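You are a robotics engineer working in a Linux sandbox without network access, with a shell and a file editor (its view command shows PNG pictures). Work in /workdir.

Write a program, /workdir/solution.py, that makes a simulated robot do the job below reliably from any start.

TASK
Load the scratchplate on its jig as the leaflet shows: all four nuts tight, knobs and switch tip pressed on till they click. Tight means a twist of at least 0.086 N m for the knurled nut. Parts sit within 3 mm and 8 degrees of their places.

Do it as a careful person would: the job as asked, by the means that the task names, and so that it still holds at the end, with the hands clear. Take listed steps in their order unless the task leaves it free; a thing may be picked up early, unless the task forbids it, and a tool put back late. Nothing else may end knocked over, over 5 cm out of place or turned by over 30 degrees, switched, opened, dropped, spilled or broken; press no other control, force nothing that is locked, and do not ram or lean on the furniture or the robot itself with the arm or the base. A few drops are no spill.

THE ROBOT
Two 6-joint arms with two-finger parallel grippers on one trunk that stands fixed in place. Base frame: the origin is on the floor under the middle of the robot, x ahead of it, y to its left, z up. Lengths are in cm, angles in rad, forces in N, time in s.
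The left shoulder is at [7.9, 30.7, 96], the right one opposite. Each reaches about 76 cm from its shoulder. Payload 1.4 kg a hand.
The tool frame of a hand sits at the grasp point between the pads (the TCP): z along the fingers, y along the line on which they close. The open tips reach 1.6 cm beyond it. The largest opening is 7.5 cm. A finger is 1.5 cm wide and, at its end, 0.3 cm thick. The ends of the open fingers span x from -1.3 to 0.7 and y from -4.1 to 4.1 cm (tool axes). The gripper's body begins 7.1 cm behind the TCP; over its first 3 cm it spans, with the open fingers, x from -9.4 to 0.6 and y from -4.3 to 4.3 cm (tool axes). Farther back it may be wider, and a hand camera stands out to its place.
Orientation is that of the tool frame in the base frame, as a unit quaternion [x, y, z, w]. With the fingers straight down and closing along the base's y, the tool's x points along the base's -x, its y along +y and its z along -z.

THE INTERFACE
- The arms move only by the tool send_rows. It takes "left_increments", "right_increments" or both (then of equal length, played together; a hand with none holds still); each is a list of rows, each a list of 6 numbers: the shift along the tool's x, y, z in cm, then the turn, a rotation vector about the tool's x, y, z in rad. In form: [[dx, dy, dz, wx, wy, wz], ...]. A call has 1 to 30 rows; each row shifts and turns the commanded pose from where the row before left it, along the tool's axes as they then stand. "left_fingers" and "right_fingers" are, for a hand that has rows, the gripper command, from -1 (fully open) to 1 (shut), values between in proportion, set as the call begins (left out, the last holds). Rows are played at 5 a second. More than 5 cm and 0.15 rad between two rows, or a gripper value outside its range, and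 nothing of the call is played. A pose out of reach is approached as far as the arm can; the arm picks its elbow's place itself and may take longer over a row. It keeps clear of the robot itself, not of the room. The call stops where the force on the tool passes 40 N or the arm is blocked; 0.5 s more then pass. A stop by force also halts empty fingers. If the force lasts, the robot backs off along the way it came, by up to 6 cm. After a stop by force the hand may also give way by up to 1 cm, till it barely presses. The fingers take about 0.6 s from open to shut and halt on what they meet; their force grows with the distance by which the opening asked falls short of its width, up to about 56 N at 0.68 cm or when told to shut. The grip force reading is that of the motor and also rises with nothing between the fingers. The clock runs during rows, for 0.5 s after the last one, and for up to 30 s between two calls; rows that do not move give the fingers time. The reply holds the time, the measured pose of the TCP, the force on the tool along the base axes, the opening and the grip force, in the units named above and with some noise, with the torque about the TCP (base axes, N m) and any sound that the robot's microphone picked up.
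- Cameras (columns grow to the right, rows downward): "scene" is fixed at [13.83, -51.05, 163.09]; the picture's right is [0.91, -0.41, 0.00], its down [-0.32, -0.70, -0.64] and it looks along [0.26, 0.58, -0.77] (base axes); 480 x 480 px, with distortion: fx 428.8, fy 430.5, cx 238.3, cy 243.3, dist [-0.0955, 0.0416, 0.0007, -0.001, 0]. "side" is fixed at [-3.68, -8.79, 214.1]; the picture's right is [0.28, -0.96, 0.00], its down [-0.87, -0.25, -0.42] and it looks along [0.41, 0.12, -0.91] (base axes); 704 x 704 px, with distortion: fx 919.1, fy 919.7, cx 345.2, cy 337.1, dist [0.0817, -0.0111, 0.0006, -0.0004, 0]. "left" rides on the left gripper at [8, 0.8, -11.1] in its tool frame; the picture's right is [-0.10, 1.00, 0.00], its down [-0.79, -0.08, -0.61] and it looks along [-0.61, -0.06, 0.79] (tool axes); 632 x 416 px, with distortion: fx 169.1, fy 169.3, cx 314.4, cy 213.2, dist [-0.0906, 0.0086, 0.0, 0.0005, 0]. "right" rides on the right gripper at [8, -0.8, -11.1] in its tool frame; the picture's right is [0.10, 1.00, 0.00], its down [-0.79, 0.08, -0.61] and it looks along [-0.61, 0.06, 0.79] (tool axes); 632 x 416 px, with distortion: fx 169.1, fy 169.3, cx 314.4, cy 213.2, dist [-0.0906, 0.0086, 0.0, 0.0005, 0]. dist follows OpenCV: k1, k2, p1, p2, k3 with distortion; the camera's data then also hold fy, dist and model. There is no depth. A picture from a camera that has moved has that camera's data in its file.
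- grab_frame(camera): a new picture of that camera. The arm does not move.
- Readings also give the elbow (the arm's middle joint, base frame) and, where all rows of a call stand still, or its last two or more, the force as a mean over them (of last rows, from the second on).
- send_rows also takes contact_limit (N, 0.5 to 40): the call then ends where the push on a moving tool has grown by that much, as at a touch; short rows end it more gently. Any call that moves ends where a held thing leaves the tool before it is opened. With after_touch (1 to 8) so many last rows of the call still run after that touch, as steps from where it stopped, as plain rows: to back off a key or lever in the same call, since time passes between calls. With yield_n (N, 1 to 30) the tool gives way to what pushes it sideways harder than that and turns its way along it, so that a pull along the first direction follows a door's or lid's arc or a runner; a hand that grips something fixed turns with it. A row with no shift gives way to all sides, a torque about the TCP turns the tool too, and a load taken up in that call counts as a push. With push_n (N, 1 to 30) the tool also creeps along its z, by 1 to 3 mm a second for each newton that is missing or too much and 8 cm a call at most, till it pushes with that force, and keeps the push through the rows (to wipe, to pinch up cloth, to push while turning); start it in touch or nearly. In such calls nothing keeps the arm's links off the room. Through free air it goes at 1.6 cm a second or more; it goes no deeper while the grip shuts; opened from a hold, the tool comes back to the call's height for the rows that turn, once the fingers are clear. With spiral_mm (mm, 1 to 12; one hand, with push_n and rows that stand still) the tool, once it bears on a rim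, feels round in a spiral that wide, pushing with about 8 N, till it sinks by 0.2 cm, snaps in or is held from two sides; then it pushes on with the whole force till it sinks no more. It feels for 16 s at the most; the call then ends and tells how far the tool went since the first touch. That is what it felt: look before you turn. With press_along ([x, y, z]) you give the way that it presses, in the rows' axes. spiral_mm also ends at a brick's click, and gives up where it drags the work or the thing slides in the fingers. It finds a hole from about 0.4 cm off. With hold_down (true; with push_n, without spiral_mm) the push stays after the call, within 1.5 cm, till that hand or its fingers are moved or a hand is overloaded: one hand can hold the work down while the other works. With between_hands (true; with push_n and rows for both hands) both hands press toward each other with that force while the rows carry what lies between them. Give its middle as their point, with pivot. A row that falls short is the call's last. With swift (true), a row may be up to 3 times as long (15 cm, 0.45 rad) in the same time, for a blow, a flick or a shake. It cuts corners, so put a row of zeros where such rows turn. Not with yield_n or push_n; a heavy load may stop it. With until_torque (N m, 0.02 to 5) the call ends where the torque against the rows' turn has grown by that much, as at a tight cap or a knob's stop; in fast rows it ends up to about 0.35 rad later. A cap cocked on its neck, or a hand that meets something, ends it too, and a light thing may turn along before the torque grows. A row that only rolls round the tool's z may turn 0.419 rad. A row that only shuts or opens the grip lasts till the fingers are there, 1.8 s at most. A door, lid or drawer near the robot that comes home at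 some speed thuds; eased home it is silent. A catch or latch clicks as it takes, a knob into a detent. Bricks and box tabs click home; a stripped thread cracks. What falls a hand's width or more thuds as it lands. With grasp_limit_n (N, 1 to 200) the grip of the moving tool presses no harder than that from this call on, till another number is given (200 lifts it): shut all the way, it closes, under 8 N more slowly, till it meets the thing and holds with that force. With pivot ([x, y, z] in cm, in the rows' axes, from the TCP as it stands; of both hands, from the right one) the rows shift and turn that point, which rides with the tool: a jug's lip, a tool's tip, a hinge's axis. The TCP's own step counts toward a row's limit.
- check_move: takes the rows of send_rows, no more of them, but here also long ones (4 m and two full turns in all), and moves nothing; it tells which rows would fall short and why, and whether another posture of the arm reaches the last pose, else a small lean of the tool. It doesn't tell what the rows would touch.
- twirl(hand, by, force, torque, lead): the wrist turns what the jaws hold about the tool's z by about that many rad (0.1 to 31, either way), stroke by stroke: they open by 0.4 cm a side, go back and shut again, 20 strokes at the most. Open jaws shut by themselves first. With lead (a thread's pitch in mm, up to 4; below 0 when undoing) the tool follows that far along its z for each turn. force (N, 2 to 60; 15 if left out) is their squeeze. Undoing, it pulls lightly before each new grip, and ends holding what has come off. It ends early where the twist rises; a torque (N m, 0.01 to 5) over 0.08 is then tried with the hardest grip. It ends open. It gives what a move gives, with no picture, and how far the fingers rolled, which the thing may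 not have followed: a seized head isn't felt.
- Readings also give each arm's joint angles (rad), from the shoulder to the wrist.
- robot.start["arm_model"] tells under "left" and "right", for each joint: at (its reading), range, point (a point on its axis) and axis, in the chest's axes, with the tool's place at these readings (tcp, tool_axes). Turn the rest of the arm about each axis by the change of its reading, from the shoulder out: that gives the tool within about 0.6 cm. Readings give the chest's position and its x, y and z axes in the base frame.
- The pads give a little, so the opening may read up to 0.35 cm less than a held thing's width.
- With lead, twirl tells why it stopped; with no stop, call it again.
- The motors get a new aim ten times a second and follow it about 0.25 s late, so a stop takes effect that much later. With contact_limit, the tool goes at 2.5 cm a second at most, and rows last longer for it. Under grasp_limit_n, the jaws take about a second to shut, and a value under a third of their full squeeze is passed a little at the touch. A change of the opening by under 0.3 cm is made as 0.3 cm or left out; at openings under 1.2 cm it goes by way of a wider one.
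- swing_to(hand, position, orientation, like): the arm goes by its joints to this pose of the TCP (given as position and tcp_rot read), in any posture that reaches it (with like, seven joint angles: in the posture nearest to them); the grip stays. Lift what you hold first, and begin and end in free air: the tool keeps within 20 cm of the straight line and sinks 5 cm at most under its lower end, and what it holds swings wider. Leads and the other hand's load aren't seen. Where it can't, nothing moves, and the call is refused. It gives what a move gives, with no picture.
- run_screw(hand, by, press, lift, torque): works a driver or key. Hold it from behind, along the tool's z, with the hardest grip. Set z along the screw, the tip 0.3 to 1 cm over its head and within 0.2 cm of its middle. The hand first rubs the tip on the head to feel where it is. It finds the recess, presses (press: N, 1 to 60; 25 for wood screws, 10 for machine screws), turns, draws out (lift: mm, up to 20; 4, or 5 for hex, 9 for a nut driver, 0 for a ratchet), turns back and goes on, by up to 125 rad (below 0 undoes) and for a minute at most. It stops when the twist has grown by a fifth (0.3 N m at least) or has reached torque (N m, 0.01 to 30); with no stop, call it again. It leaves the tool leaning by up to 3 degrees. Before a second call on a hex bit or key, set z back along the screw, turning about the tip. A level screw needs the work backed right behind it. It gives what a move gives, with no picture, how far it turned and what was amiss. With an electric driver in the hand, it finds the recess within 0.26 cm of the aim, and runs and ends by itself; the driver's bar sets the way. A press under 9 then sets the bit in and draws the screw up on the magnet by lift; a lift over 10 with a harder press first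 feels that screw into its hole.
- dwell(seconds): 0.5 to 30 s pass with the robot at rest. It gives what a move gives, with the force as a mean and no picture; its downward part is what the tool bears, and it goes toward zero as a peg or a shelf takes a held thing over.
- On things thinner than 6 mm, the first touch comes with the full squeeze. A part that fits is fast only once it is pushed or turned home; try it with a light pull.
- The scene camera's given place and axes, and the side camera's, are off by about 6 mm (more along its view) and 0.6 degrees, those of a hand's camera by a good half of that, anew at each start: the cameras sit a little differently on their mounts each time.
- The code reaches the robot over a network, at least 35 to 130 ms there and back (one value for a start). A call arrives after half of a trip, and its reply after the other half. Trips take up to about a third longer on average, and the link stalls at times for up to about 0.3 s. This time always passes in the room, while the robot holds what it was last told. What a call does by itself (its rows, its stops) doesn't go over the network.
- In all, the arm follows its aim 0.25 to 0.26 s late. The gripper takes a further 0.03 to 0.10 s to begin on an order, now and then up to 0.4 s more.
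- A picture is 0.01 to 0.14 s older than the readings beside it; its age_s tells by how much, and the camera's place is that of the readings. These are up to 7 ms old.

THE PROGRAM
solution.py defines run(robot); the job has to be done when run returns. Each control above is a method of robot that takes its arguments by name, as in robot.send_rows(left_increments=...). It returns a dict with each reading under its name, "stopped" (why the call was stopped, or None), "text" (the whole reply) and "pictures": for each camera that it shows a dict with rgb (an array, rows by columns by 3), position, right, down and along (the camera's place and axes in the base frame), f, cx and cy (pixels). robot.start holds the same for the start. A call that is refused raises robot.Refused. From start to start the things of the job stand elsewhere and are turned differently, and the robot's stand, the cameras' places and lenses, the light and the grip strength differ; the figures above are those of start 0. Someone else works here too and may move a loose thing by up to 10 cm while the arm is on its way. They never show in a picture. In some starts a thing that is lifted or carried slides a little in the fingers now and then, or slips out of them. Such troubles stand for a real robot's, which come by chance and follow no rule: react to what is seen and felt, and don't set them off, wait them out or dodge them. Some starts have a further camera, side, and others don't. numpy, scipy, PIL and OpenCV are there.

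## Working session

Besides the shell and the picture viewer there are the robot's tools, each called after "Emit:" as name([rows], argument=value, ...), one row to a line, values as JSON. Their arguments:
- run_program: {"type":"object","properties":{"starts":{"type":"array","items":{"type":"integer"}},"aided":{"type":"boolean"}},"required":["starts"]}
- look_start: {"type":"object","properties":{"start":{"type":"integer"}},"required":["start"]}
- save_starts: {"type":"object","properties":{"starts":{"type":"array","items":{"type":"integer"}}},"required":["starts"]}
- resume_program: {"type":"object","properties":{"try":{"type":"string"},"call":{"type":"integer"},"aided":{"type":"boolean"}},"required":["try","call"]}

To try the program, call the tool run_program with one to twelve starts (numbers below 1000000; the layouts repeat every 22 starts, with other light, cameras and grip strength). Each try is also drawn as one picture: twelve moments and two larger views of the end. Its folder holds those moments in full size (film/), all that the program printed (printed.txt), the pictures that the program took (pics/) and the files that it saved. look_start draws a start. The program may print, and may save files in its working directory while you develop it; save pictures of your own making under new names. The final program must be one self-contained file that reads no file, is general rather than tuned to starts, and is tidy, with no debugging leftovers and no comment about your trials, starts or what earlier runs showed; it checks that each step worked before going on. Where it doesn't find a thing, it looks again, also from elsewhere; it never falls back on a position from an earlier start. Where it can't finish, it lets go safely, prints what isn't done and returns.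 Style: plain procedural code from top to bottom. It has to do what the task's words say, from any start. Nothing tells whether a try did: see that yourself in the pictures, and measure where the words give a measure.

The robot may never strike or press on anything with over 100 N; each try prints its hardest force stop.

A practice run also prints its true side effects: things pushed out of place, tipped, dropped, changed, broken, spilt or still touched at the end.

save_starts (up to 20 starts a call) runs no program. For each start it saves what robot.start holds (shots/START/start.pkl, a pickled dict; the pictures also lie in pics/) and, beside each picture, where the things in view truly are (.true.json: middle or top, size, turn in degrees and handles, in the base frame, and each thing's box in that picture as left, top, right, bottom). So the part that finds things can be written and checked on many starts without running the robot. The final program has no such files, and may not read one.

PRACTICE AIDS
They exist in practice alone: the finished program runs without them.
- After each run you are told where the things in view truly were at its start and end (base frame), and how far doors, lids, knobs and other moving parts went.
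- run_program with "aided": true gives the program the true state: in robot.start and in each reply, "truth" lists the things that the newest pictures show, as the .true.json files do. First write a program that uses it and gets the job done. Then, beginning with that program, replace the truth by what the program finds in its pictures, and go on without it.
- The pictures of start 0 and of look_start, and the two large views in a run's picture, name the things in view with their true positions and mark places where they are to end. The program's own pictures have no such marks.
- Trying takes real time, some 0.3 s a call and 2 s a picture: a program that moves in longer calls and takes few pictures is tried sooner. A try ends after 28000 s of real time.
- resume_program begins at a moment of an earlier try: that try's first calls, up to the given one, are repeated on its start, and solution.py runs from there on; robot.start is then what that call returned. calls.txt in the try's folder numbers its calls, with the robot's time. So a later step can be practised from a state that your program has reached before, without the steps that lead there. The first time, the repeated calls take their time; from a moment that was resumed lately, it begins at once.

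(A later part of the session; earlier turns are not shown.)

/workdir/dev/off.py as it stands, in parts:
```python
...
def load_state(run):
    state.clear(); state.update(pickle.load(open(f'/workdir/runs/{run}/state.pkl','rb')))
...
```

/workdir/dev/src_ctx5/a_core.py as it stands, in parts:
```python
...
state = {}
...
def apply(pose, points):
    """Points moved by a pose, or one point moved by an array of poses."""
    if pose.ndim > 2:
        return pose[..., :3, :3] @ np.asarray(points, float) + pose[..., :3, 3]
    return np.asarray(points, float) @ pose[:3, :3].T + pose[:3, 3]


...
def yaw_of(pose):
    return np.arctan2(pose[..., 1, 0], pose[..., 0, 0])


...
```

```bash
cd /workdir; grep "laid\|rub " runs/019_start42/out.txt | sed -n '/laid/,$p' | sed "s/  */ /g; s/('T', //" | cut -c1-130; head -20 runs/019_start27/out.txt | cut -c1-150;  tail -n 12 runs/019_start27/out.txt | cut -c1-200
```

```text
[620 1155s] laid 0.579 [ 0.173 0.074 0.88 -0.004 0.025 -0.003] 1.02 [0.2, 0.4], -90.0, 1, [4.2, 4.8])
[623 1167s] rub 0.06 0.696 [0.217 0.054 0.175]
[624 1171s] rub 0.12 0.595 [ 0.187 -0.039 0.103]
[627 1175s] laid 0.659 [ 0.147 -0.054 0.684 0.028 0.049 -0.02 ] 1.051 [0.2, 0.2], -91.0, 4, [3.3, 5.3])
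[630 1184s] rub 0.1 0.725 [0.1 0.034 0.043]
[631 1188s] rub 0.17 0.654 [ 0.101 -0.009 0.073]
[632 1191s] rub 0.24 0.665 [ 0.158 -0.004 -0.009]
[633 1195s] rub 0.12 0.684 [ 0.031 -0.009 -0.017]
[636 1199s] laid 0.655 [ 0.168 -0.078 0.718 0.008 0.071 -0.013] 1.096 [0.2, 0.2], -90.0, 5, [3.5, 5.2])
[639 1208s] rub 0.06 0.672 [0.211 0.034 0.094]
[640 1212s] rub 0.12 0.612 [ 0.242 -0.008 0.063]
[643 1216s] laid 0.704 [ 0.211 -0.061 0.68 0.028 0.061 -0.027] 1.103 [0.2, 0.2], -91.0, 4, [3.4, 5.3])
[646 1226s] rub 0.1 0.521 [0.094 0.008 0.118]
[647 1229s] rub 0.17 0.48 [0.105 0.045 0.041]
[648 1233s] rub 0.24 0.502 [ 0.172 -0.07 -0.02 ]
[649 1237s] rub 0.12 0.5 [ 0.035 -0.025 0.003]
[652 1241s] laid 0.715 [ 0.206 -0.058 0.684 0.028 0.062 -0.027] 1.111 [0.2, 0.2], -91.0, 4, [3.4, 5.3])
[656 1253s] rub 0.06 0.399 [0.061 0.011 0.104]
[657 1256s] rub 0.12 0.397 [0.012 0.026 0.002]
[660 1260s] laid 0.682 [ 0.261 -0.072 0.714 0.003 0.081 -0.015] 1.112 [0.3, 0.2], -91.0, 5, [3.5, 5.2])
[664 1272s] rub 0.1 0.337 [ 0.171 -0.12 0.1 ]
[665 1276s] rub 0.17 0.334 [ 0.031 -0.075 0.004]
[666 1279s] rub 0.24 0.345 [ 0.02 -0.154 -0.011]
[667 1283s] rub 0.12 0.324 [-0.009 -0.095 0.021]
[671 1289s] laid 0.728 [ 0.249 -0.06 0.719 0.001 0.083 -0.014] 1.117 [0.3, 0.2], -90.0, 5, [3.5, 5.2])
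[675 1300s] rub 0.06 0.665 [-0.07 -0.024 0.155]
[676 1304s] rub 0.12 0.663 [-0.05 0.073 0.001]
[679 1308s] laid 0.736 [ 0.266 -0.053 0.714 0. 0.078 -0.011] 1.092 [0.3, 0.2], -90.0, 4, [3.6, 5.1])
[682 1317s] rub 0.1 0.653 [ 0.277 -0.074 0.158]
[683 1321s] rub 0.17 0.45 [ 0.238 -0.108 0.205]
[684 1325s] rub 0.24 0.411 [ 0.245 -0.042 0.042]
[685 1328s] rub 0.12 0.409 [0.127 0.001 0.003]
[42 47s] plan pickup left True -0.28
[43 52s] pick pickup left [-0.312  0.5    0.   ]
[44 52s]   fit 0.677 0.405 [-0.066 -0.043 -0.     0.     0.    -0.001] (330, 349)
[46 58s]   lag [ 0.04  -0.013  0.036 -0.006 -0.003 -0.006] width 1.39 1.39 27.3 ('T', [-20.1, -14.4], 72.0, 0, [0.0, 1.9])
[47 58s]   held 0.539 [-0.083  0.007  0.013 -0.007 -0.003 -0.008] (337, 359)
[49 65s]   slid? 0.606 0.647 [ 0.6  0.  -0.3  0.  -0.  -0. ] [2.236 7.702 3.863] ('T', [2.2, 7.7], 89.0, 1, [3.8, 5.8])
[52 73s]   align [ 0.07   0.046 -0.162  0.001  0.001 -0.003] (298, 316)
[55 78s]   align [-0.115  0.043  0.126 -0.002  0.002  0.001] (303, 319)
[58 82s]   align [ 0.084  0.027 -0.165 -0.003 -0.002  0.001] (294, 315)
[60 86s]   first [-0.019  0.012  0.036 -0.004  0.001 -0.001] (316, 335) ('T', [2.5, 7.6], 90.0, 0, [2.2, 4.1])
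[65 93s]   sits? 0.541 0.687 [0.08 0.04 0.3  0.   0.   0.  ] ('T', [2.5, 7.6], 90.0, 0, [2.2, 4.1])
[65 93s] plan pickup left True -0.28
[68 102s] pick pickup left [-0.   0.5  0. ]
[69 102s]   fit 0.706 0.602 [ 0.042 -0.032  0.     0.     0.    -0.002] (297, 309)
[71 108s]   lag [-0.02   0.045 -0.035 -0.001 -0.001  0.002] width 1.34 1.39 27.1 ('T', [2.5, 7.6], 90.0, 1, [2.2, 4.2])
[72 108s]   held 0.577 [ 0.02   0.006  0.01  -0.008  0.001 -0.007] (294, 315)
[74 111s]   slid? 0.581 0.614 [-0.3   0.   -0.75  0.   -0.15  0.  ] [2.454 7.582 3.903] ('T', [2.5, 7.5], 89.0, 1, [3.6, 5.6])
[77 116s]   align [ 0.12  -0.033 -0.035 -0.002 -0.006 -0.001] (297, 313)
[80 121s]   align [ 0.121 -0.033 -0.007 -0.003 -0.006  0.   ] (295, 313)
[83 125s]   align [ 0.12  -0.036  0.05  -0.001 -0.008 -0.   ] (298, 314)
[149 248s]   TEXT send_rows left hand out of reach, approached as far as the arm can: row 1 (row 1: the arm can't take that pose from this posture; short by 0.8 cm and 0.0 rad)
[149 250s] BLOCKED a pose is out of reach
[150 250s]   TEXT send_rows left hand out of reach, approached as far as the arm can: row 1 (row 1: the arm can't take that pose from this posture; short by 0.8 cm and 0.0 rad)
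[150 251s] BLOCKED a pose is out of reach
[151 251s]   TEXT send_rows left hand out of reach, approached as far as the arm can: row 1 (row 1: the arm can't take that pose from this posture; short by 0.6 cm and 0.0 rad)
[151 252s] BLOCKED a pose is out of reach
[152 252s]   TEXT send_rows left hand out of reach, approached as far as the arm can: row 1 (row 1: the arm can't take that pose from this posture; short by 0.7 cm and 0.0 rad)
[152 253s] BLOCKED a pose is out of reach
[153 253s]   TEXT send_rows left hand out of reach, approached as far as the arm can: row 1 (row 1: the arm can't take that pose from this posture; short by 0.8 cm and 0.0 rad)
[154 255s]   TEXT send_rows heard: thud
[155 256s]   TEXT send_rows left hand out of reach, approached as far as the arm can: row 1 (row 1: the arm can't take that pose from this posture; short by 0.8 cm and 0.0 rad)
[156 264s] real 1414.14
```

```bash
cd /workdir; grep -n -B7 -m1 -A5 "BLOCKED" runs/019_start27/out.txt | sed "s/  */ /g; s/('T', //" | cut -c1-190; cat > /tmp/c.py <<'EOF'
exec(open('dev/off.py').read())
load_state('019_start18')
print(state['reply']['text'][:900])
for p in state['parts']:
    if p['kind'] in('pickup','cap'): print(p['kind'],p['pose'][:2,3],apply(state['bench'],p['pose'][:3,3]),yaw_of(p['pose']))
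print(state['wall'],yaw_of(state['bench']))
EOF
python3 /tmp/c.py; sed -n 43,46p runs/019_start18/calls.txt | cut -c1-300
```

```text
44-[127 216s] rub 0.25 0.629 [-0.166 -0.081 -0.039]
45-[128 219s] rub 0.15 0.589 [-0.093 0.002 0.04 ]
46-[129 219s] rubbed [-0.249 0.012 0.67 -0.002 0.006 -0.013] (302, 315) [2.8, 7.6], 89.0, 0, [2.6, 4.5])
47-[131 222s] slid? 0.62 0.636 [ 0.375 0. -0.3 0. -0. 0. ] [2.633 7.585 2.858] [2.7, 7.6], 89.0, 0, [2.6, 4.5])
48-[134 226s] align [-0.081 -0.076 0.079 -0.003 0.003 -0.003] (306, 315)
49-[137 231s] align [-0.027 -0.117 0.086 -0.005 0.002 -0.001] (304, 317)
50-[139 234s] align [-0.023 -0.064 0.056 -0.003 0.008 0.001] (296, 309)
51:[139 234s] BLOCKED a pose is out of reach
52-[140 236s] BLOCKED a pose is out of reach
53-[141 238s] BLOCKED a pose is out of reach
54-[142 239s] BLOCKED a pose is out of reach
55-[143 241s] BLOCKED a pose is out of reach
56-[144 243s] BLOCKED a pose is out of reach
time_s: 118.0
left_position: [28.55, 29.87, 96.76]
left_tcp_rot: [-0.002, 1.0, -0.007, -0.002]
left_ft_force: [-4.1, -0.4, -0.9]
left_wrist_torque: [0.0, -0.04, 0.05]
left_gripper_width: 2.53
left_finger_force: 0.0
left_joint angles: [-0.005, -0.005, 0.0, 1.881, 1.269, 1.557, -0.002]
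left_elbow: [7.89, 30.01, 122.4]
right_position: [28.47, -37.99, 96.58]
right_tcp_rot: [0.0, 1.0, 0.0, -0.001]
right_ft_force: [-0.4, -0.3, 0.2]
right_wrist_torque: [0.0, -0.03, -0.03]
right_gripper_width: 7.49
right_finger_force: 0.0
right_joint angles: [-0.288, 0.035, 0.0, 1.848, 1.26, 1.571, -0.288]
right_elbow: [8.8, -30.8, 122.4]
left joints allow a turn about the tool's z of: [2.094, -2.094]
chest position: [-0.0, 0.0, 96.01]
chest axes: [[1.0, 0.0, 0.0], [0.0, 1.0, 0.0], [0.0, 0.0, 1.0]]
cap [-18.003 -13.374] [29.542 36.535 74.   ] 3.0516933709500376
cap [-17.79   -7.299] [25.395 40.979 74.   ] 0.0867384345221433
cap [-20.508  12.643] [ 9.366 53.151 74.   ] 1.3832929413151547
pickup [-10.945  -7.426] [30.322 45.732 74.   ] 1.6037751090995767
pickup [-8.843 16.33 ] [15.003 64.009 74.   ] -0.011675838792813035
pickup [-19.926   2.206] [17.161 46.186 74.   ] 2.234116166780012
20.89999999999485 0.7858471572631002
43 61.8 s send_rows
44 63.9 s send_rows
45 66.1 s send_rows
46 67.8 s send_rows
```

View /workdir/runs/019_start18/film.png

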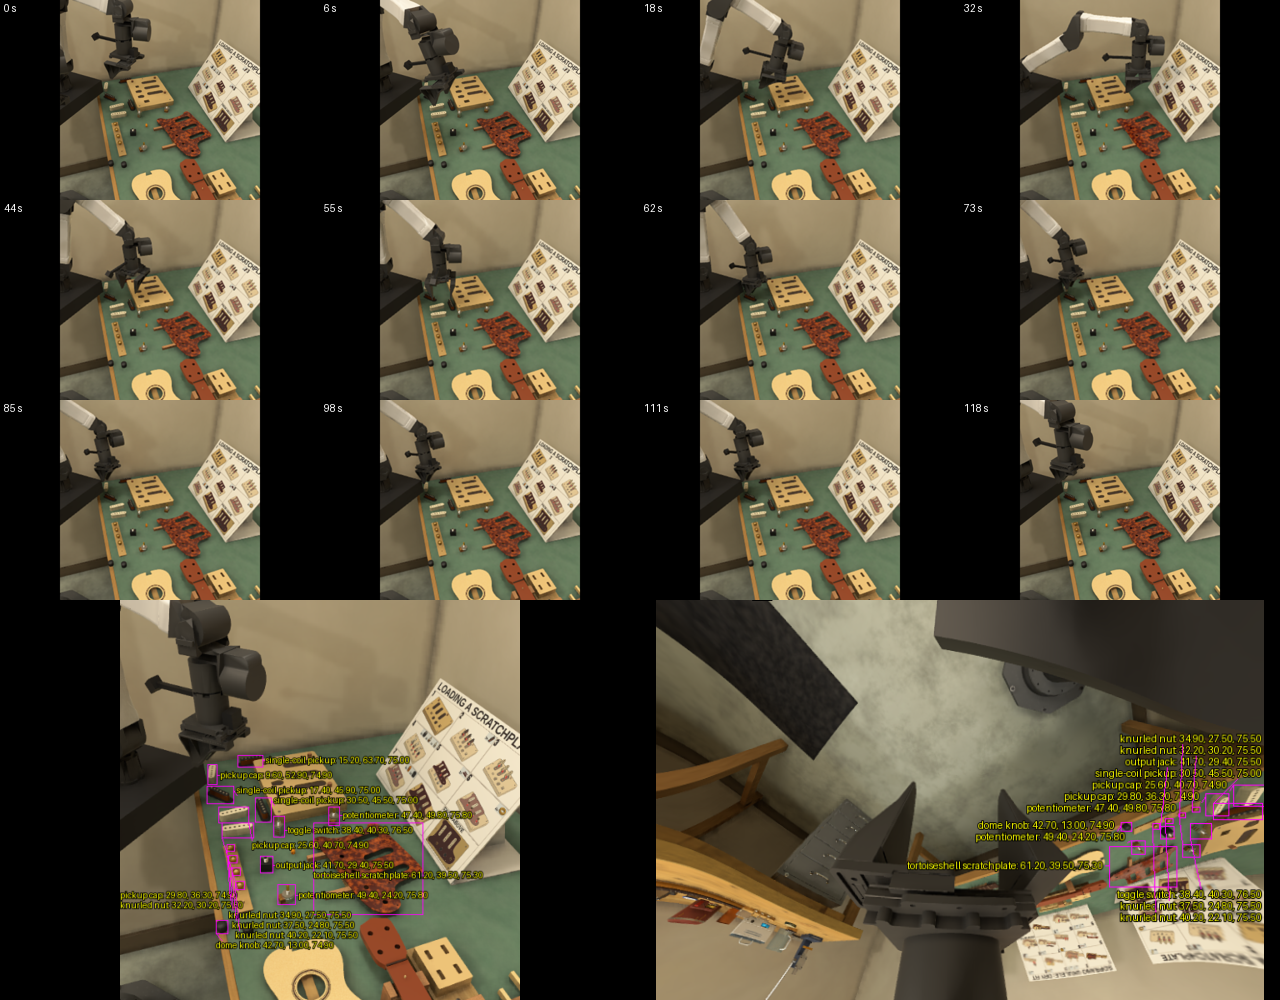

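```bash
cd /workdir; ls; wc -l src/*.py dev/hooks.py; cat build.sh; free -m; ls runs | tail -20
```

```text
__pycache__
build.sh
dev
pics
runs
shots
solution.py
src
start0
v
   373 src/a_core.py
   331 src/b_see.py
   499 src/c_parts.py
   385 src/d_plan.py
   372 src/e_hands.py
   159 src/f_job.py
   153 src/g_fasten.py
    39 src/h_run.py
    51 dev/hooks.py
  2362 total
#!/bin/bash
cd /workdir; cat src/[a-y]_*.py dev/hooks.py "$@" > solution.py; python3 -m py_compile solution.py
               total        used        free      shared  buff/cache   available
Mem:            3984         354        3490          13         366        3630
Swap:              0           0           0
011_start36
012_start35
013_start35
014_start35
015_start35
016_start35
017_start35
018_start35
019_start0
019_start18
019_start23
019_start26
019_start27
019_start28
019_start3
019_start30
019_start31
019_start34
019_start38
019_start42
```

```bash
cd /workdir; cat src/a_core.py
```

```text
"""Load a scratchplate on its jig with two soft arms and their hand cameras.

Lengths are in cm. Poses are 4 x 4 matrices. The bench frame has its origin on
the bench top under the middle of the jig, x toward the pickup slots, y to the
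left, z up. Each arm calibrates itself against the jig from its own pictures.
"""
import cv2
import numpy as np
from scipy.spatial import ConvexHull
from scipy.spatial.transform import Rotation

rad = np.radians
SIDE = {"left": 1, "right": -1}
BENCH_HEIGHT = 74.0
JIG_TOP = 2.6
FULL_OPENING = 7.5
TIP_CORNER = np.array([0.6, 0.0, 1.6])
FOREARM = np.hypot(24.5, 6.0)
FOREARM_ANGLE = np.arctan2(6.0, 24.5)

state = {}


class Trouble(Exception):
    """A step did not work out."""


class Dropped(Trouble):
    """The held part has left the fingers."""


class Blocked(Trouble):
    """The arm could not go where it was to go."""


def note(*words):
    print(*words)


# ---------------------------------------------------------------- geometry

def turn(axis, angle):
    """Pose that turns about one axis; angle may be an array."""
    angle = np.asarray(angle, float)
    pose = np.zeros(angle.shape + (4, 4))
    i, j = (axis + 1) % 3, (axis + 2) % 3
    pose[..., 3, 3] = pose[..., axis, axis] = 1
    pose[..., i, i] = pose[..., j, j] = np.cos(angle)
    pose[..., j, i] = np.sin(angle)
    pose[..., i, j] = -np.sin(angle)
    return pose


def shift(x, y=None, z=0.0):
    """Pose that shifts by three numbers, by a vector or by an array of vectors."""
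    way = np.asarray(x, float) if y is None else np.stack(np.broadcast_arrays(x, y, z), -1)
    pose = np.zeros(way.shape[:-1] + (4, 4)) + np.eye(4)
    pose[..., :3, 3] = way
    return pose


def flat(x, y, yaw, z=0.0):
    return shift(x, y, z) @ turn(2, yaw)


def to_pose(six):
    pose = shift(six[:3])
    pose[:3, :3] = cv2.Rodrigues(np.array(six[3:6], float))[0]
    return pose


def to_six(pose):
    return np.concatenate([pose[..., :3, 3], Rotation.from_matrix(pose[..., :3, :3]).as_rotvec()], -1)


def inv(pose):
    return np.linalg.inv(pose)


def apply(pose, points):
    """Points moved by a pose, or one point moved by an array of poses."""
    if pose.ndim > 2:
        return pose[..., :3, :3] @ np.asarray(points, float) + pose[..., :3, 3]
    return np.asarray(points, float) @ pose[:3, :3].T + pose[:3, 3]


def wrap(angle, period=2 * np.pi):
    return (angle + period / 2) % period - period / 2


def yaw_of(pose):
    return np.arctan2(pose[..., 1, 0], pose[..., 0, 0])


def norm(vector):
    return float(np.linalg.norm(vector))


def jacobian(function, x, step=1e-5):
    value = function(x)
    return value, np.stack([(function(x + step * e) - value) / step for e in np.eye(len(x))], -1)


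DOWN = turn(1, np.pi).round()


def hand_pose(corner, heading, lean, bank=0.0):
    """Tool pose with the fingers' lower corner at a point, leaning out along a heading."""
    return shift(corner) @ turn(2, heading) @ turn(1, -lean) @ turn(0, bank) @ DOWN @ shift(-TIP_CORNER)


def hand_angles(pose):
    heading, pitch, bank = Rotation.from_matrix((pose @ DOWN)[:3, :3]).as_euler("ZYX")
    return np.array([heading, -pitch, bank])


def corner_of(pose):
    return apply(pose, TIP_CORNER)


# -------------------------------------------------------------- kinematics

LINKS = [(shift(0, 0, 0), 2, 0.0), (shift(2, 0, 0), 1, 0.0), (shift(0, 0, 26.4), 1, -np.pi / 2),
         (shift(24.5, 0, 6), 1, -np.pi / 2), (shift(0, 0, -7.4), 0, 0.0), (shift(0, 0, 0), 2, 0.0)]
WRIST = np.array([-4.4, 0, -16.63])
FLANGE = shift(WRIST) @ DOWN
CAMERA_MOUNT = {"left": to_pose([8.054, 0.787, -11.067, -0.4963, -0.5480, 1.6015]),
                "right": to_pose([8.035, -0.799, -11.053, -0.5338, -0.4840, 1.4154])}

# Arm errors: base (6), joint offsets (6), sag of the pitch joints (3), tool (6).
ERROR_SPREAD = np.array([1.5, 1.5, 1.0, 0.006, 0.006, 0.02, 0.015, 0.015, 0.015, 0.035, 0.035, 0.035,
                         0.01, 0.01, 0.01, 0.1, 0.1, 0.1, 0.005, 0.005, 0.005])


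def forward(hand, joints):
    pose = shift(6, 30 * SIDE[hand], 96)
    for i, (link, axis, zero) in enumerate(LINKS):
        pose = pose @ link @ turn(axis, joints[..., i] + zero)
    return pose @ FLANGE


def inverse(hand, pose):
    """Joint angles for read poses, and by how much the arm is too short for them."""
    x, y, z = np.moveaxis(apply(pose, WRIST) - [6, 30 * SIDE[hand], 96], -1, 0)
    azimuth = np.arctan2(y, x)
    local = turn(2, -azimuth) @ pose
    swing = np.arcsin(np.clip(local[..., 1, 2], -1, 1))
    pitch = np.arctan2(local[..., 0, 2], -local[..., 2, 2])
    roll = yaw_of(turn(0, -swing) @ turn(1, pitch) @ local @ DOWN)
    out, up = np.hypot(x, y) - 2 - 7.4 * np.sin(pitch), z + 7.4 * np.cos(pitch)
    span = np.hypot(out, up)
    bend = np.arccos(np.clip((span ** 2 - 26.4 ** 2 - FOREARM ** 2) / (2 * 26.4 * FOREARM), -1, 1))
    shoulder = np.pi / 2 - np.arctan2(up, out) - np.arctan2(FOREARM * np.sin(bend), 26.4 + FOREARM * np.cos(bend))
    elbow = bend + FOREARM_ANGLE
    return np.stack([azimuth, shoulder, elbow, np.pi - shoulder - elbow - pitch, swing, roll], -1), span - 26.4 - FOREARM


def correction(hand, joints, errors):
    """What lies between the read tool pose and the true one, in the tool frame."""
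    pitches = np.cumsum(joints[..., 1:4], -1)
    hand_load = np.sin(pitches[..., 2])
    forearm_load = np.sin(pitches[..., 1] - FOREARM_ANGLE) + 0.35 * hand_load
    bent = joints + errors[6:12]
    bent[..., 1:4] += errors[12:15] * np.stack(
        [np.sin(pitches[..., 0]) + 0.6 * forearm_load, forearm_load, hand_load], -1)
    return inv(forward(hand, joints)) @ forward(hand, bent) @ to_pose(errors[15:21])


def true_pose(hand, read):
    """Bench pose of the tool for a read pose."""
    arm = state[hand]
    base = inv(state["bench"] @ to_pose(arm["errors"][:6]))
    return base @ read @ correction(hand, inverse(hand, read)[0], arm["errors"]) @ arm["drift"]


def read_pose(hand, pose):
    """The pose that the arm has to read for the tool to be at a bench pose."""
    arm = state[hand]
    wanted = read = state["bench"] @ to_pose(arm["errors"][:6]) @ pose @ inv(arm["drift"])
    for _ in range(3):
        read = wanted @ inv(correction(hand, inverse(hand, read)[0], arm["errors"]))
    return read


def slack(hand, read):
    """Room left to the nearest limit of the arm, in rad; below zero is out of reach."""
    joints, short = inverse(hand, read)
    _, shoulder, elbow, pitch, swing, roll = np.moveaxis(joints, -1, 0)
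    return np.min([elbow - 0.52 - 0.05 * np.maximum(short, 0), 2.85 - elbow, shoulder + 0.7, 1.50 - abs(pitch),
                   1.45 - abs(swing), 2.03 - abs(roll)], 0)


def reach(hand, pose):
    return slack(hand, read_pose(hand, pose))


def calibrate(hand):
    """Fit the arm's errors to all camera poses that were measured against the jig."""
    arm = state[hand]
    sights = arm["sights"][:12] + arm["sights"][12:][-60:]
    reads, cameras, weights = (np.array(column) for column in zip(*sights))
    joints = np.array([inverse(hand, read)[0] for read in reads])
    seen = inv(cameras)

    def misses(errors):
        tool = inv(state["bench"] @ to_pose(errors[:6])) @ reads @ correction(hand, joints, errors)
        return np.einsum("nij,nj->ni", weights, to_six(seen @ tool @ arm["mount"]))

    for _ in range(3):
        miss, slope = jacobian(misses, arm["errors"])
        trust = 1 / np.sqrt(1 + (miss ** 2).sum(1) / 20) if len(sights) > 3 else np.ones(len(sights))
        rows = (slope * trust[:, None, None]).reshape(-1, len(ERROR_SPREAD))
        arm["errors"] = arm["errors"] - np.linalg.solve(
            rows.T @ rows + np.diag(ERROR_SPREAD ** -2),
            rows.T @ (miss * trust[:, None]).ravel() + arm["errors"] / ERROR_SPREAD ** 2)


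# ------------------------------------------------------------------ motion

SHAKE = np.array([0.004, 0.004, -0.007, 0.008, 0.009, 0.009])
LEAD_LIMIT = np.array([2.0, 2.0, 2.0, 0.08, 0.08, 0.08])
STIFFNESS = np.array([32000, 32000, 32000, 4000, 4000, 4000])  # of the joints, in N cm per rad


def reading(hand, name):
    return state["reply"][hand + "_" + name]


def measured(hand):
    pose = shift(reading(hand, "position"))
    pose[:3, :3] = Rotation.from_quat(reading(hand, "tcp_rot")).as_matrix()
    return pose


def where(hand):
    """Bench pose of the tool, by the readings."""
    return true_pose(hand, measured(hand))


def play(hand, reads, opening=None, **options):
    """Send the tool through a list of read poses; False if it was stopped."""
    arm = state[hand]
    if opening is not None:
        options[hand + "_fingers"] = float(np.clip(1 - 2 * opening / FULL_OPENING, -1, 1))
    for first in range(0, len(reads), 30):
        rows = []
        for read in reads[first:first + 30]:
            rows.append(to_six(inv(arm["command"]) @ read).tolist())
            arm["command"] = read
        state["reply"] = state["robot"].send_rows(**{hand + "_increments": rows}, **options)
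        state["heard"] += [line for line in state["reply"]["text"].split("\n") if "heard" in line]
        if state["reply"]["stopped"] or "out of reach" in state["reply"]["text"]:
            arm.update(command=measured(hand), aim=where(hand), doubt=9.0)
            if arm["held"] and "left the tool" in state["reply"]["text"]:
                raise Dropped(hand)
            return False
    return True


def between(start, end, step):
    """Tool poses from one to another, the fingertips going straight."""
    a, b = corner_of(start), corner_of(end)
    angles, change = hand_angles(start), wrap(hand_angles(end) - hand_angles(start))
    count = int(np.ceil(max(norm(b - a) / step, norm(change) / 0.12, 1)))
    shares = np.arange(1, count + 1)[:, None] / count
    return list(hand_pose(a + (b - a) * shares, *(angles + change * shares).T))


def fine_steps(hand, start, reads):
    """The same path with no row longer than the robot allows, and slower where the arm is nearly stretched."""
    path = []
    for read in reads:
        six, elbows = to_six(inv(start) @ read), inverse(hand, np.array([start, read]))[0][:, 2]
        bending = abs(elbows[1] - elbows[0]) / np.interp(elbows.min(), (0.6, 1.3), (0.03, 0.15))
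        count = int(np.ceil(max(norm(six[:3]) / 4.5, norm(six[3:]) / 0.145, bending, 1)))
        path += [start @ to_pose(six * k / count) for k in range(1, count)] + [read]
        start = read
    return path


def shaken(hand, read, count=6, size=0.8):
    """A dying shake of all joints, which frees them from their friction."""
    joints = inverse(hand, read)[0]
    rest = inv(forward(hand, joints)) @ read
    return [forward(hand, joints + SHAKE * share * (-1) ** k) @ rest
            for k, share in enumerate(np.linspace(size, 0.15, count))] + [read]


def commands(hand, poses):
    """What the arm has to be told for the tool to come to rest at bench poses."""
    arm = state[hand]
    reads = read_pose(hand, np.array(poses))
    if slack(hand, reads).min() < min(-0.12, slack(hand, arm["command"]) - 0.05):
        raise Blocked("a pose is out of reach")
    return shift(arm["lead"][:3]) @ reads @ to_pose([0, 0, 0, *arm["lead"][3:]])


def move(hand, *poses, step=3.0, wait=0, shake=0, rest=0, **options):
    """Move through bench poses. step is the way per row; wait, shake and rest are rows before and after."""
    arm = state[hand]
    path, last = [], arm["aim"]
    for pose in poses:
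        path += between(last, pose, step)
        last = pose
    reads = fine_steps(hand, arm["command"], commands(hand, path))
    way = norm(corner_of(last) - corner_of(arm["aim"])) + 10 * norm(wrap(hand_angles(last) - hand_angles(arm["aim"])))
    if shake:
        reads += shaken(hand, reads[-1], shake)
    arm.update(aim=last, hurried=not shake and rest < 3 and way > 1, doubt=arm["doubt"] + 0.03 + (way / 8) ** 2)
    return play(hand, [arm["command"]] * wait + reads + reads[-1:] * rest, **options)


def give(hand, read):
    """How the joints give way to one newton from below at the fingertips, and by how much these then rise."""
    levers = jacobian(lambda joints: corner_of(forward(hand, joints))[2], inverse(hand, read)[0])[1]
    return levers / STIFFNESS, levers @ (levers / STIFFNESS)


def glide(hand, poses, depths=0.0, shake=0.8):
    """Go through bench poses, one a row, with the joints kept loose.

    With a depth the tool is sent that far beyond the pose, in the way that makes the soft arm press straight down."""
    arm = state[hand]
    reads = commands(hand, poses)
    joints, (bending, rise) = inverse(hand, reads)[0], give(hand, reads[-1])
    reads = reads @ inv(forward(hand, joints)) @ forward(hand, joints - np.outer(depths, bending) / rise)
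    loose = [shaken(hand, read, 1, shake * (-1) ** k)[0] for k, read in enumerate(reads)]
    arm["aim"], arm["hurried"] = poses[-1], False
    return play(hand, fine_steps(hand, arm["command"], loose + shaken(hand, reads[-1], 3, 0.7 * shake)))


def lag(hand):
    """By how much the tool falls short of its aim: a shift in base axes and a turn in its own."""
    wanted, got = read_pose(hand, state[hand]["aim"]), measured(hand)
    return np.concatenate([wanted[:3, 3] - got[:3, 3], to_six(inv(got) @ wanted)[3:]])


def learn(hand, most=1.0):
    """Add the lag of a tool in free air to the lead of its commands. Each move ends with some scatter, so average."""
    arm = state[hand]
    gain = min(most, arm["doubt"] / (arm["doubt"] + 1))
    arm["lead"] = np.clip(arm["lead"] + gain * lag(hand), -LEAD_LIMIT, LEAD_LIMIT)
    arm["doubt"] = gain


def settle(hand, *poses, within=0.1, tries=3, **options):
    """Move through poses in free air, and try the last one again till the readings agree with it."""
    for _ in range(tries):
        if not move(hand, *poses, shake=4, **options):
            return False
        miss = lag(hand)
        learn(hand)
        if norm(miss[:3] * [1, 1, 0.6]) < within and norm(miss[3:]) < within / 6:
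            break
        poses, options = poses[-1:], {}
    return True


def fingers(hand, opening, force=200.0, rows=3):
    """Set the opening; at zero the fingers shut with the given force. Returns the opening read."""
    play(hand, [state[hand]["command"]] * rows, opening, grasp_limit_n=float(force))
    return reading(hand, "gripper_width")


def begin(robot):
    state.clear()
    state.update(robot=robot, reply=robot.start, heard=[], bench=shift(0, 0, BENCH_HEIGHT), parts=[], wall=np.inf,
                 ground=0.0)
    for hand in SIDE:
        state[hand] = dict(errors=np.zeros(len(ERROR_SPREAD)), drift=np.eye(4), command=measured(hand), lead=np.zeros(6),
                           doubt=9.0, mount=CAMERA_MOUNT[hand], sights=[], finger_edges=[], hurried=False, held=None,
                           parked=False, practised=False)
        state[hand]["aim"] = where(hand)
```

```bash
cd /workdir; cat src/b_see.py
```

```text
# ---------------------------------------------------------------- pictures

EDGE_BLEED = 0.2


def project(view, points):
    """Pixels of points given in the camera's frame."""
    k1, k2, p1, p2 = view["dist"][:4]
    depth = np.maximum(points[..., 2], 1e-3)
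    x, y = points[..., 0] / depth, points[..., 1] / depth
    r2 = np.minimum(x * x + y * y, 12)
    gain = 1 + k1 * r2 + k2 * r2 * r2
    return np.stack([(x * gain + 2 * p1 * x * y + p2 * (r2 + 2 * x * x)) * view["f"] + view["cx"],
                     (y * gain + p1 * (r2 + 2 * y * y) + 2 * p2 * x * y) * view["fy"] + view["cy"]], -1)


def pixels(view, points):
    """Pixels of bench points."""
    return project(view, apply(inv(view["pose"]), points))


def in_frame(view, spots, border=4):
    height, width = view["rgb"].shape[:2]
    return ((spots[..., 0] > border) & (spots[..., 0] < width - 1 - border)
            & (spots[..., 1] > border) & (spots[..., 1] < height - 1 - border))


def sample(image, spots, method=cv2.INTER_CUBIC):
    grid = np.clip(spots, -1e4, 1e4).astype(np.float32).reshape(len(spots), -1, 2)
    values = cv2.remap(image, grid, None, method, borderMode=cv2.BORDER_REPLICATE)
    return values.reshape(spots.shape[:-1] + image.shape[2:])


def make_view(picture):
    view = {key: picture[key] for key in ("rgb", "f", "cx", "cy")}
    view["fy"] = picture.get("fy", picture["f"])
    view["dist"] = np.array(picture.get("dist", np.zeros(5)), float)
    view["soft"] = cv2.GaussianBlur(picture["rgb"].astype(np.float32), (0, 0), 0.7)
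    u, _, v = np.linalg.svd(np.array([picture["right"], picture["down"], picture["along"]]).T)
    view["given"] = shift(picture["position"])
    view["given"][:3, :3] = u @ v
    view["pose"] = inv(state["bench"]) @ view["given"]
    view["hidden"] = np.zeros(picture["rgb"].shape[:2], np.uint8)
    return view


def find_edges(image, spots, normals, span):
    """The steepest fall of brightness along each normal: its place and its steepness."""
    steps = np.arange(-span - 1, span + 1.01, 0.5)
    profile = sample(image, spots[:, None] + steps[None, :, None] * normals[:, None])
    fall, steps = profile[:, :-2] - profile[:, 2:], steps[1:-1]
    best = np.clip(np.argmax(fall * np.exp(-0.3 * (steps / span) ** 2), 1), 1, len(steps) - 2)
    before, peak, after = (fall[np.arange(len(best)), best + k] for k in (-1, 0, 1))
    offset = steps[best] + 0.5 * np.clip(0.5 * (before - after) / np.minimum(before - 2 * peak + after, -1e-6), -1, 1)
    return spots + offset[:, None] * normals, np.where(abs(offset) < span, peak, 0)


def edge_normals(view, pose, points, along, outward):
    """Pixels of edge points and the picture's normals there, pointing the outward way."""
    spots = project(view, apply(pose, points))
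    tangent = project(view, apply(pose, points + 0.01 * along)) - spots
    normals = tangent[:, ::-1] * [1, -1] / (np.linalg.norm(tangent, axis=1, keepdims=True) + 1e-12)
    side = ((project(view, apply(pose, points + 0.01 * outward)) - spots) * normals).sum(1)
    return spots, normals * np.sign(side)[:, None]


# ------------------------------------------------------------- own fingers

FINGER_EDGES = [((-0.49, 0.0, 1.57), (-1.88, 0.0, -0.03), 8, (0, -1, 0)),
                ((-1.88, 0.0, -0.03), (-5.13, 0.24, -3.59), 6, (0, -1, 0)),
                ((0.64, 0.28, 1.6), (0.64, 0.76, -1.16), 8, (0, 1, 0)),
                ((0.64, 0.76, -1.16), (0.66, 2.28, -4.84), 16, (0, 1, 0)),
                ((0.6, 0.0, 1.58), (-0.49, 0.0, 1.57), 2, (0, -1, 0)),
                ((0.6, 0.1, 1.59), (0.63, 0.18, 1.59), 1, (0, 0, 1))]
FINGER_BLOCKS = [[(0.62, 0, 1.6), (0.62, 0.28, 1.6), (-0.5, 0, 1.6), (0.64, 0.76, -1.16), (0.64, 0, -1.16),
                  (-2.9, 0.07, -1.16)],
                 [(0.64, 0.76, -1.16), (0.64, 0, -1.16), (-2.9, 0.07, -1.16), (0.66, 2.3, -4.84),
                  (0.66, 2.6, -6.7), (-7.5, 0.3, -6.0), (-7.5, 2.6, -7.0)]]
BODY_BLOCKS = [[(x, y, z) for x, z in ((0.7, -6.6), (-9.4, -7), (0.9, -10.4)) for y in (-4.9, 4.9)],
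               [(x, y, z) for x in (-7.5, -1.0) for y in (-3.0, 3.0) for z in (-10, -15)]]


def on_finger(points, side, opening):
    return np.asarray(points, float) * [1, side, 1] + [0, side * opening / 2, 0]


def fit_mount(hand, view, opening):
    """Refine where the camera sits on the hand from the outline of the empty fingers."""
    arm = state[hand]
    points, along, outward = [], [], []
    for side in (1, -1):
        for start, end, count, way in FINGER_EDGES:
            start, end = on_finger([start, end], side, opening)
            for share in (np.arange(count) + 0.8) / (count + 0.6):
                points.append(start + share * (end - start))
                along.append(end - start)
                outward.append(np.multiply(way, [1, side, 1]))
    points, along, outward = np.array(points), np.array(along), np.array(outward)
    grey = view["soft"].mean(2)
    spread = np.array([0.25, 0.25, 0.35, 0.004, 0.004, 0.004])
    offset = to_six(inv(CAMERA_MOUNT[hand]) @ arm["mount"])
    for span in (3, 2) if len(arm["finger_edges"]) > 2 else (10, 7, 5, 3, 2):
        spots, normals = edge_normals(view, inv(arm["mount"]), points, along, outward)
        found, steep = find_edges(-grey, spots, normals, span)
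        good = (steep > 5) & (sample(grey, found - 1.6 * normals) < 80)
        edges = arm["finger_edges"] + [(points[good], found[good], normals[good])]
        known, seen, ways = (np.vstack(column) for column in zip(*edges))

        def misses(six):
            spots = project(view, apply(inv(CAMERA_MOUNT[hand] @ to_pose(six)), known))
            return ((spots - seen) * ways).sum(1) - EDGE_BLEED

        for _ in range(3):
            miss, slope = jacobian(misses, offset)
            weight = 4 / (1 + (miss / max(0.3, span / 5)) ** 2) / np.sqrt(len(edges))
            offset = offset - np.linalg.solve(slope.T @ (weight[:, None] * slope) + np.diag(spread ** -2),
                                              slope.T @ (weight * miss) + offset / spread ** 2)
        arm["mount"] = CAMERA_MOUNT[hand] @ to_pose(offset)
    arm["finger_edges"] = edges


def hand_mask(hand, view, opening):
    """Pixels that the hand itself covers."""
    mask = np.zeros(view["rgb"].shape[:2], np.uint8)
    blocks = [on_finger(block, side, opening) for block in FINGER_BLOCKS for side in (1, -1)] + BODY_BLOCKS
    for block in blocks:
        spots = project(view, apply(inv(state[hand]["mount"]), block))
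        cv2.fillConvexPoly(mask, cv2.convexHull(np.round(spots * 16).astype(np.int32)), 1, shift=4)
    return cv2.dilate(mask, np.ones((3, 3), np.uint8))


# ----------------------------------------------------------------- the jig

SLOTS = [(2.5, 7.6), (2.5, 2.0), (2.5, -3.6)]
STUDS = [(-4.8, 4.8), (-4.8, 0.0), (-4.8, -4.8), (-3.6, -9.5)]


def oblong(length, width, radius=0.0, middle=(0, 0), count=5):
    """Outline of a rectangle with round corners, anticlockwise."""
    outline = []
    for k, (sx, sy) in enumerate(((1, 1), (-1, 1), (-1, -1), (1, -1))):
        for angle in (k + np.linspace(0, 1, count if radius else 1)) * np.pi / 2:
            point = (sx * (length / 2 - radius) + radius * np.cos(angle), sy * (width / 2 - radius) + radius * np.sin(angle))
            if not outline or min(norm(np.subtract(point, outline[i])) for i in (0, -1)) > 1e-6:
                outline.append(point)
    return np.array(outline) + middle


def disc(diameter, middle=(0, 0), count=24):
    angles = np.arange(count) * 2 * np.pi / count
    return np.c_[np.cos(angles), np.sin(angles)] * diameter / 2 + middle


def pot_pocket(middle):
    angles = np.linspace(-1.78, 1.78, 15)
    return np.vstack([np.c_[np.cos(angles), np.sin(angles)] * 1.235, [(-1.945, 0.845), (-1.945, -0.845)]]) + middle


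JIG_OUTLINE = oblong(18.0, 26.6, 0.86)
POCKETS = ([oblong(8.44, 2.49, 1.245, slot, 7) for slot in SLOTS]
           + [oblong(1.7, 1.9, 0, STUDS[0]), pot_pocket(STUDS[1]), pot_pocket(STUDS[2]), oblong(2.48, 1.99, 0, STUDS[3])])


def edge_points(outline, height, spacing, sign=1):
    """Points, tangents and outward normals along an anticlockwise outline."""
    rows = []
    for start, end in zip(outline, np.roll(outline, -1, 0)):
        length = norm(end - start)
        dx, dy = (end - start) / length
        count = max(1, int(round(length / spacing)))
        for share in (np.arange(count) + 0.75) / (count + 0.5):
            rows.append([[*(start + share * (end - start)), height], [dx, dy, 0], [sign * dy, -sign * dx, 0]])
    return np.array(rows)


JIG_EDGES = np.vstack([edge_points(JIG_OUTLINE, JIG_TOP, 0.55)]
                      + [edge_points(pocket, JIG_TOP, 0.45, -1) for pocket in POCKETS])


def track_jig(view, pose, spans, spread, edges=JIG_EDGES):
    """Camera pose from the jig's edges: the pose, its information matrix, the edges that agree and that show."""
    points, along, outward = edges.transpose(1, 0, 2)
    red, warmth = view["soft"][..., 0].copy(), view["soft"][..., 0] - view["soft"][..., 2]
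    hidden = cv2.dilate(view["hidden"], np.ones((5, 5), np.uint8))
    offset = np.zeros(6)
    for span in spans:
        into = inv(pose @ to_pose(offset))
        spots, normals = edge_normals(view, into, points, along, outward)
        found, steep = find_edges(red, spots, normals, span)
        inside = sample(red, found - 2 * normals)
        usable = (apply(into, points)[:, 2] > 1) & in_frame(view, spots) & (sample(hidden, spots, cv2.INTER_NEAREST) == 0)
        good = usable & (steep > 6) & (sample(warmth, found - 2 * normals) > 0.27 * inside)
        if good.sum() < 25:
            return pose, np.zeros((6, 6)), 0, int(usable.sum())

        def misses(six):
            spots = project(view, apply(inv(pose @ to_pose(six)), points[good]))
            return ((spots - found[good]) * normals[good]).sum(1) + EDGE_BLEED

        for _ in range(3):
            miss, slope = jacobian(misses, offset)
            weight = 4 / (1 + (miss / max(0.3, span / 6)) ** 2)
            information = slope.T @ (weight[:, None] * slope)
            offset = offset - np.linalg.solve(information + np.diag(spread ** -2),
                                              slope.T @ (weight * miss) + offset / spread ** 2)
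    return pose @ to_pose(offset), information, int((abs(miss) < 0.7).sum()), int(usable.sum())


def catch_jig(view, pose, edges=JIG_EDGES):
    """Like track_jig, but from a camera pose that may be several degrees off."""
    points, _, outward = edges.transpose(1, 0, 2)
    soft = cv2.GaussianBlur(view["soft"], (0, 0), 1.4)
    woodiness = np.clip(soft[..., 0] - soft[..., 2], 0, None) * soft[..., 0]
    sides = np.stack([apply(inv(pose), points + k * outward) for k in (-0.5, 0.5)])
    scores = []
    for a in np.linspace(-0.16, 0.16, 19):
        for b in np.linspace(-0.16, 0.16, 19):
            for c in (-0.08, 0.0, 0.08):
                values = sample(woodiness, project(view, apply(to_pose([0, 0, 0, a, b, c]), sides)), cv2.INTER_LINEAR)
                scores.append(((values[0] - values[1]).sum(), (a, b, c)))
    spread = np.array([3, 3, 3, 0.2, 0.2, 0.2])
    fits = [track_jig(view, pose @ inv(to_pose([0, 0, 0, *angles])), (12, 8, 6, 4, 3, 2, 2), spread, edges)
            for _, angles in sorted(scores, reverse=True)[:4]]
    return max(fits, key=lambda fit: fit[2])


def look(hand, steady=True):
    """A picture of a hand's camera, with its bench pose and that of the tool. steady: the hand touches nothing."""
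    arm = state[hand]
    if arm["hurried"]:
        state["reply"], arm["hurried"] = state["robot"].dwell(seconds=0.5), False
    view = make_view(state["robot"].grab_frame(camera=hand)["pictures"][hand])
    view["hand"], view["opening"] = hand, reading(hand, "gripper_width")
    if arm["held"] is None and view["opening"] > 4.5 and len(arm["finger_edges"]) < 10:
        fit_mount(hand, view, view["opening"])
    view["mount"], view["hidden"] = arm["mount"], hand_mask(hand, view, view["opening"])
    view["read"] = view["given"] @ inv(CAMERA_MOUNT[hand])
    view["read"][:3, 3] = reading(hand, "position")
    arm["drift"] = np.eye(4)
    view["pose"] = true_pose(hand, view["read"]) @ arm["mount"]
    locate(view, steady)
    return view


def locate(view, steady):
    """Correct a view's pose by the jig, where that shows, and teach the arm from it."""
    hand, arm = view["hand"], state[view["hand"]]
    carry(hand, view["pose"] @ inv(arm["mount"]))
    shown = np.ones(len(JIG_EDGES), bool)
    for planes in solids(state["parts"]):
        shown &= ~behind(JIG_EDGES[:, 0], view["pose"][:3, 3], planes, -0.15)
    if len(arm["sights"]) < 3:
        pose, information, agreeing, usable = catch_jig(view, view["pose"], JIG_EDGES[shown])
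    else:
        spread = np.array([0.1, 0.1, 0.08, 0.004, 0.004, 0.004]) * max(1, 20 / len(arm["sights"]))
        pose, information, agreeing, usable = track_jig(view, view["pose"], (5, 3, 2, 2), spread, JIG_EDGES[shown])
    view["fixed"], view["agree"] = agreeing > max(40 if arm["sights"] else 90, 0.65 * usable), (agreeing, usable)
    if view["fixed"]:
        view["pose"] = pose
        if steady:
            cover = inv(information + np.eye(6)) + np.diag(np.array([0.05, 0.05, 0.05, 0.0015, 0.0015, 0.0015]) ** 2)
            arm["sights"].append((view["read"], pose, np.linalg.cholesky(inv(cover)).T))
            calibrate(hand)
        arm["drift"] = inv(true_pose(hand, view["read"])) @ pose @ inv(arm["mount"])
    view["tool"] = view["pose"] @ inv(arm["mount"])
    carry(hand, view["tool"])


def from_above(view, height, xs, ys):
    """The picture laid out on a level plane, rows along x, and where it is valid."""
    grid = np.stack([*np.meshgrid(xs, ys, indexing="ij"), np.full((len(xs), len(ys)), height)], -1)
    points = apply(inv(view["pose"]), grid)
    spots = project(view, points)
    valid = (points[..., 2] > 1) & in_frame(view, spots, 1) & (sample(view["hidden"], spots, cv2.INTER_NEAREST) == 0)
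    return sample(view["soft"], spots, cv2.INTER_LINEAR), valid


def jig_guesses(view):
    """Scored places (x, y, yaw) where the view shows something like the jig."""
    cell = 0.5
    xs, ys = np.arange(5, 105, cell), np.arange(-70, 90, cell)
    image, valid = from_above(view, JIG_TOP, xs, ys)
    wood = ((image[..., 0] > 1.45 * image[..., 2]) & (image[..., 0] > 1.03 * image[..., 1])
            & (image[..., 1] > 0.68 * image[..., 0]) & (image[..., 0] > 100))
    evidence = np.where(valid, np.where(wood, 1.0, -1.0), 0).astype(np.float32)
    guesses = []
    for yaw in np.arange(-np.pi, np.pi, rad(6)):
        stencil = np.zeros((81, 81), np.float32)
        for outlines, value in (([oblong(22, 30.6, 2)], -1.2), ([JIG_OUTLINE], 1), (POCKETS, -3)):
            for outline in outlines:
                spots = outline @ turn(2, yaw)[:2, :2].T / cell + 40
                cv2.fillConvexPoly(stencil, np.round(spots[:, ::-1] * 16).astype(np.int32), value, shift=4)
        scores = cv2.filter2D(evidence, -1, stencil - 0.15 * (stencil > 0), borderType=cv2.BORDER_CONSTANT)
        i, j = np.unravel_index(np.argmax(scores), scores.shape)
        guesses.append((float(scores[i, j]), xs[i], ys[j], yaw))
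    return sorted(guesses, reverse=True)[:2]


def set_bench(pose):
    aims = {hand: read_pose(hand, state[hand]["aim"]) for hand in SIDE}
    state["bench"] = pose
    for hand in SIDE:
        state[hand]["aim"] = true_pose(hand, aims[hand])


def find_jig():
    """Set the bench frame: guess from all cameras, confirm with the left hand's."""
    robot, level = state["robot"], shift(0, 0, BENCH_HEIGHT)
    fixed = [name for name in robot.start["pictures"] if name not in SIDE]
    for corner, heading in (((40, 26, 19), 0.0), ((34, 20, 20), -0.35), ((32, 28, 20), 0.45), ((46, 18, 20), -0.2)):
        set_bench(level)
        move("left", hand_pose(corner, heading, 0.35), rest=3)
        views = [make_view(robot.grab_frame(camera=name)["pictures"][name]) for name in fixed]
        view = make_view(robot.grab_frame(camera="left")["pictures"]["left"])
        fit_mount("left", view, reading("left", "gripper_width"))
        view["hidden"] = hand_mask("left", view, reading("left", "gripper_width"))
        for _, x, y, yaw in sorted(sum((jig_guesses(one) for one in views + [view]), []), reverse=True):
            bench = level @ flat(x, y, yaw)
            pose, _, agreeing, usable = catch_jig(view, inv(bench) @ view["given"])
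            if agreeing > max(150, 0.55 * usable):
                for one in views:
                    seen, _, count, _ = track_jig(one, inv(bench) @ one["given"], (4, 3, 2, 2),
                                                  np.array([1, 1, 1, 0.03, 0.03, 0.05]))
                    if count > 200:
                        found = one["given"] @ inv(seen)
                        bench = level @ flat(found[0, 3], found[1, 3], yaw_of(found))
                set_bench(bench)
                return
    raise Trouble("the jig was not found")
```

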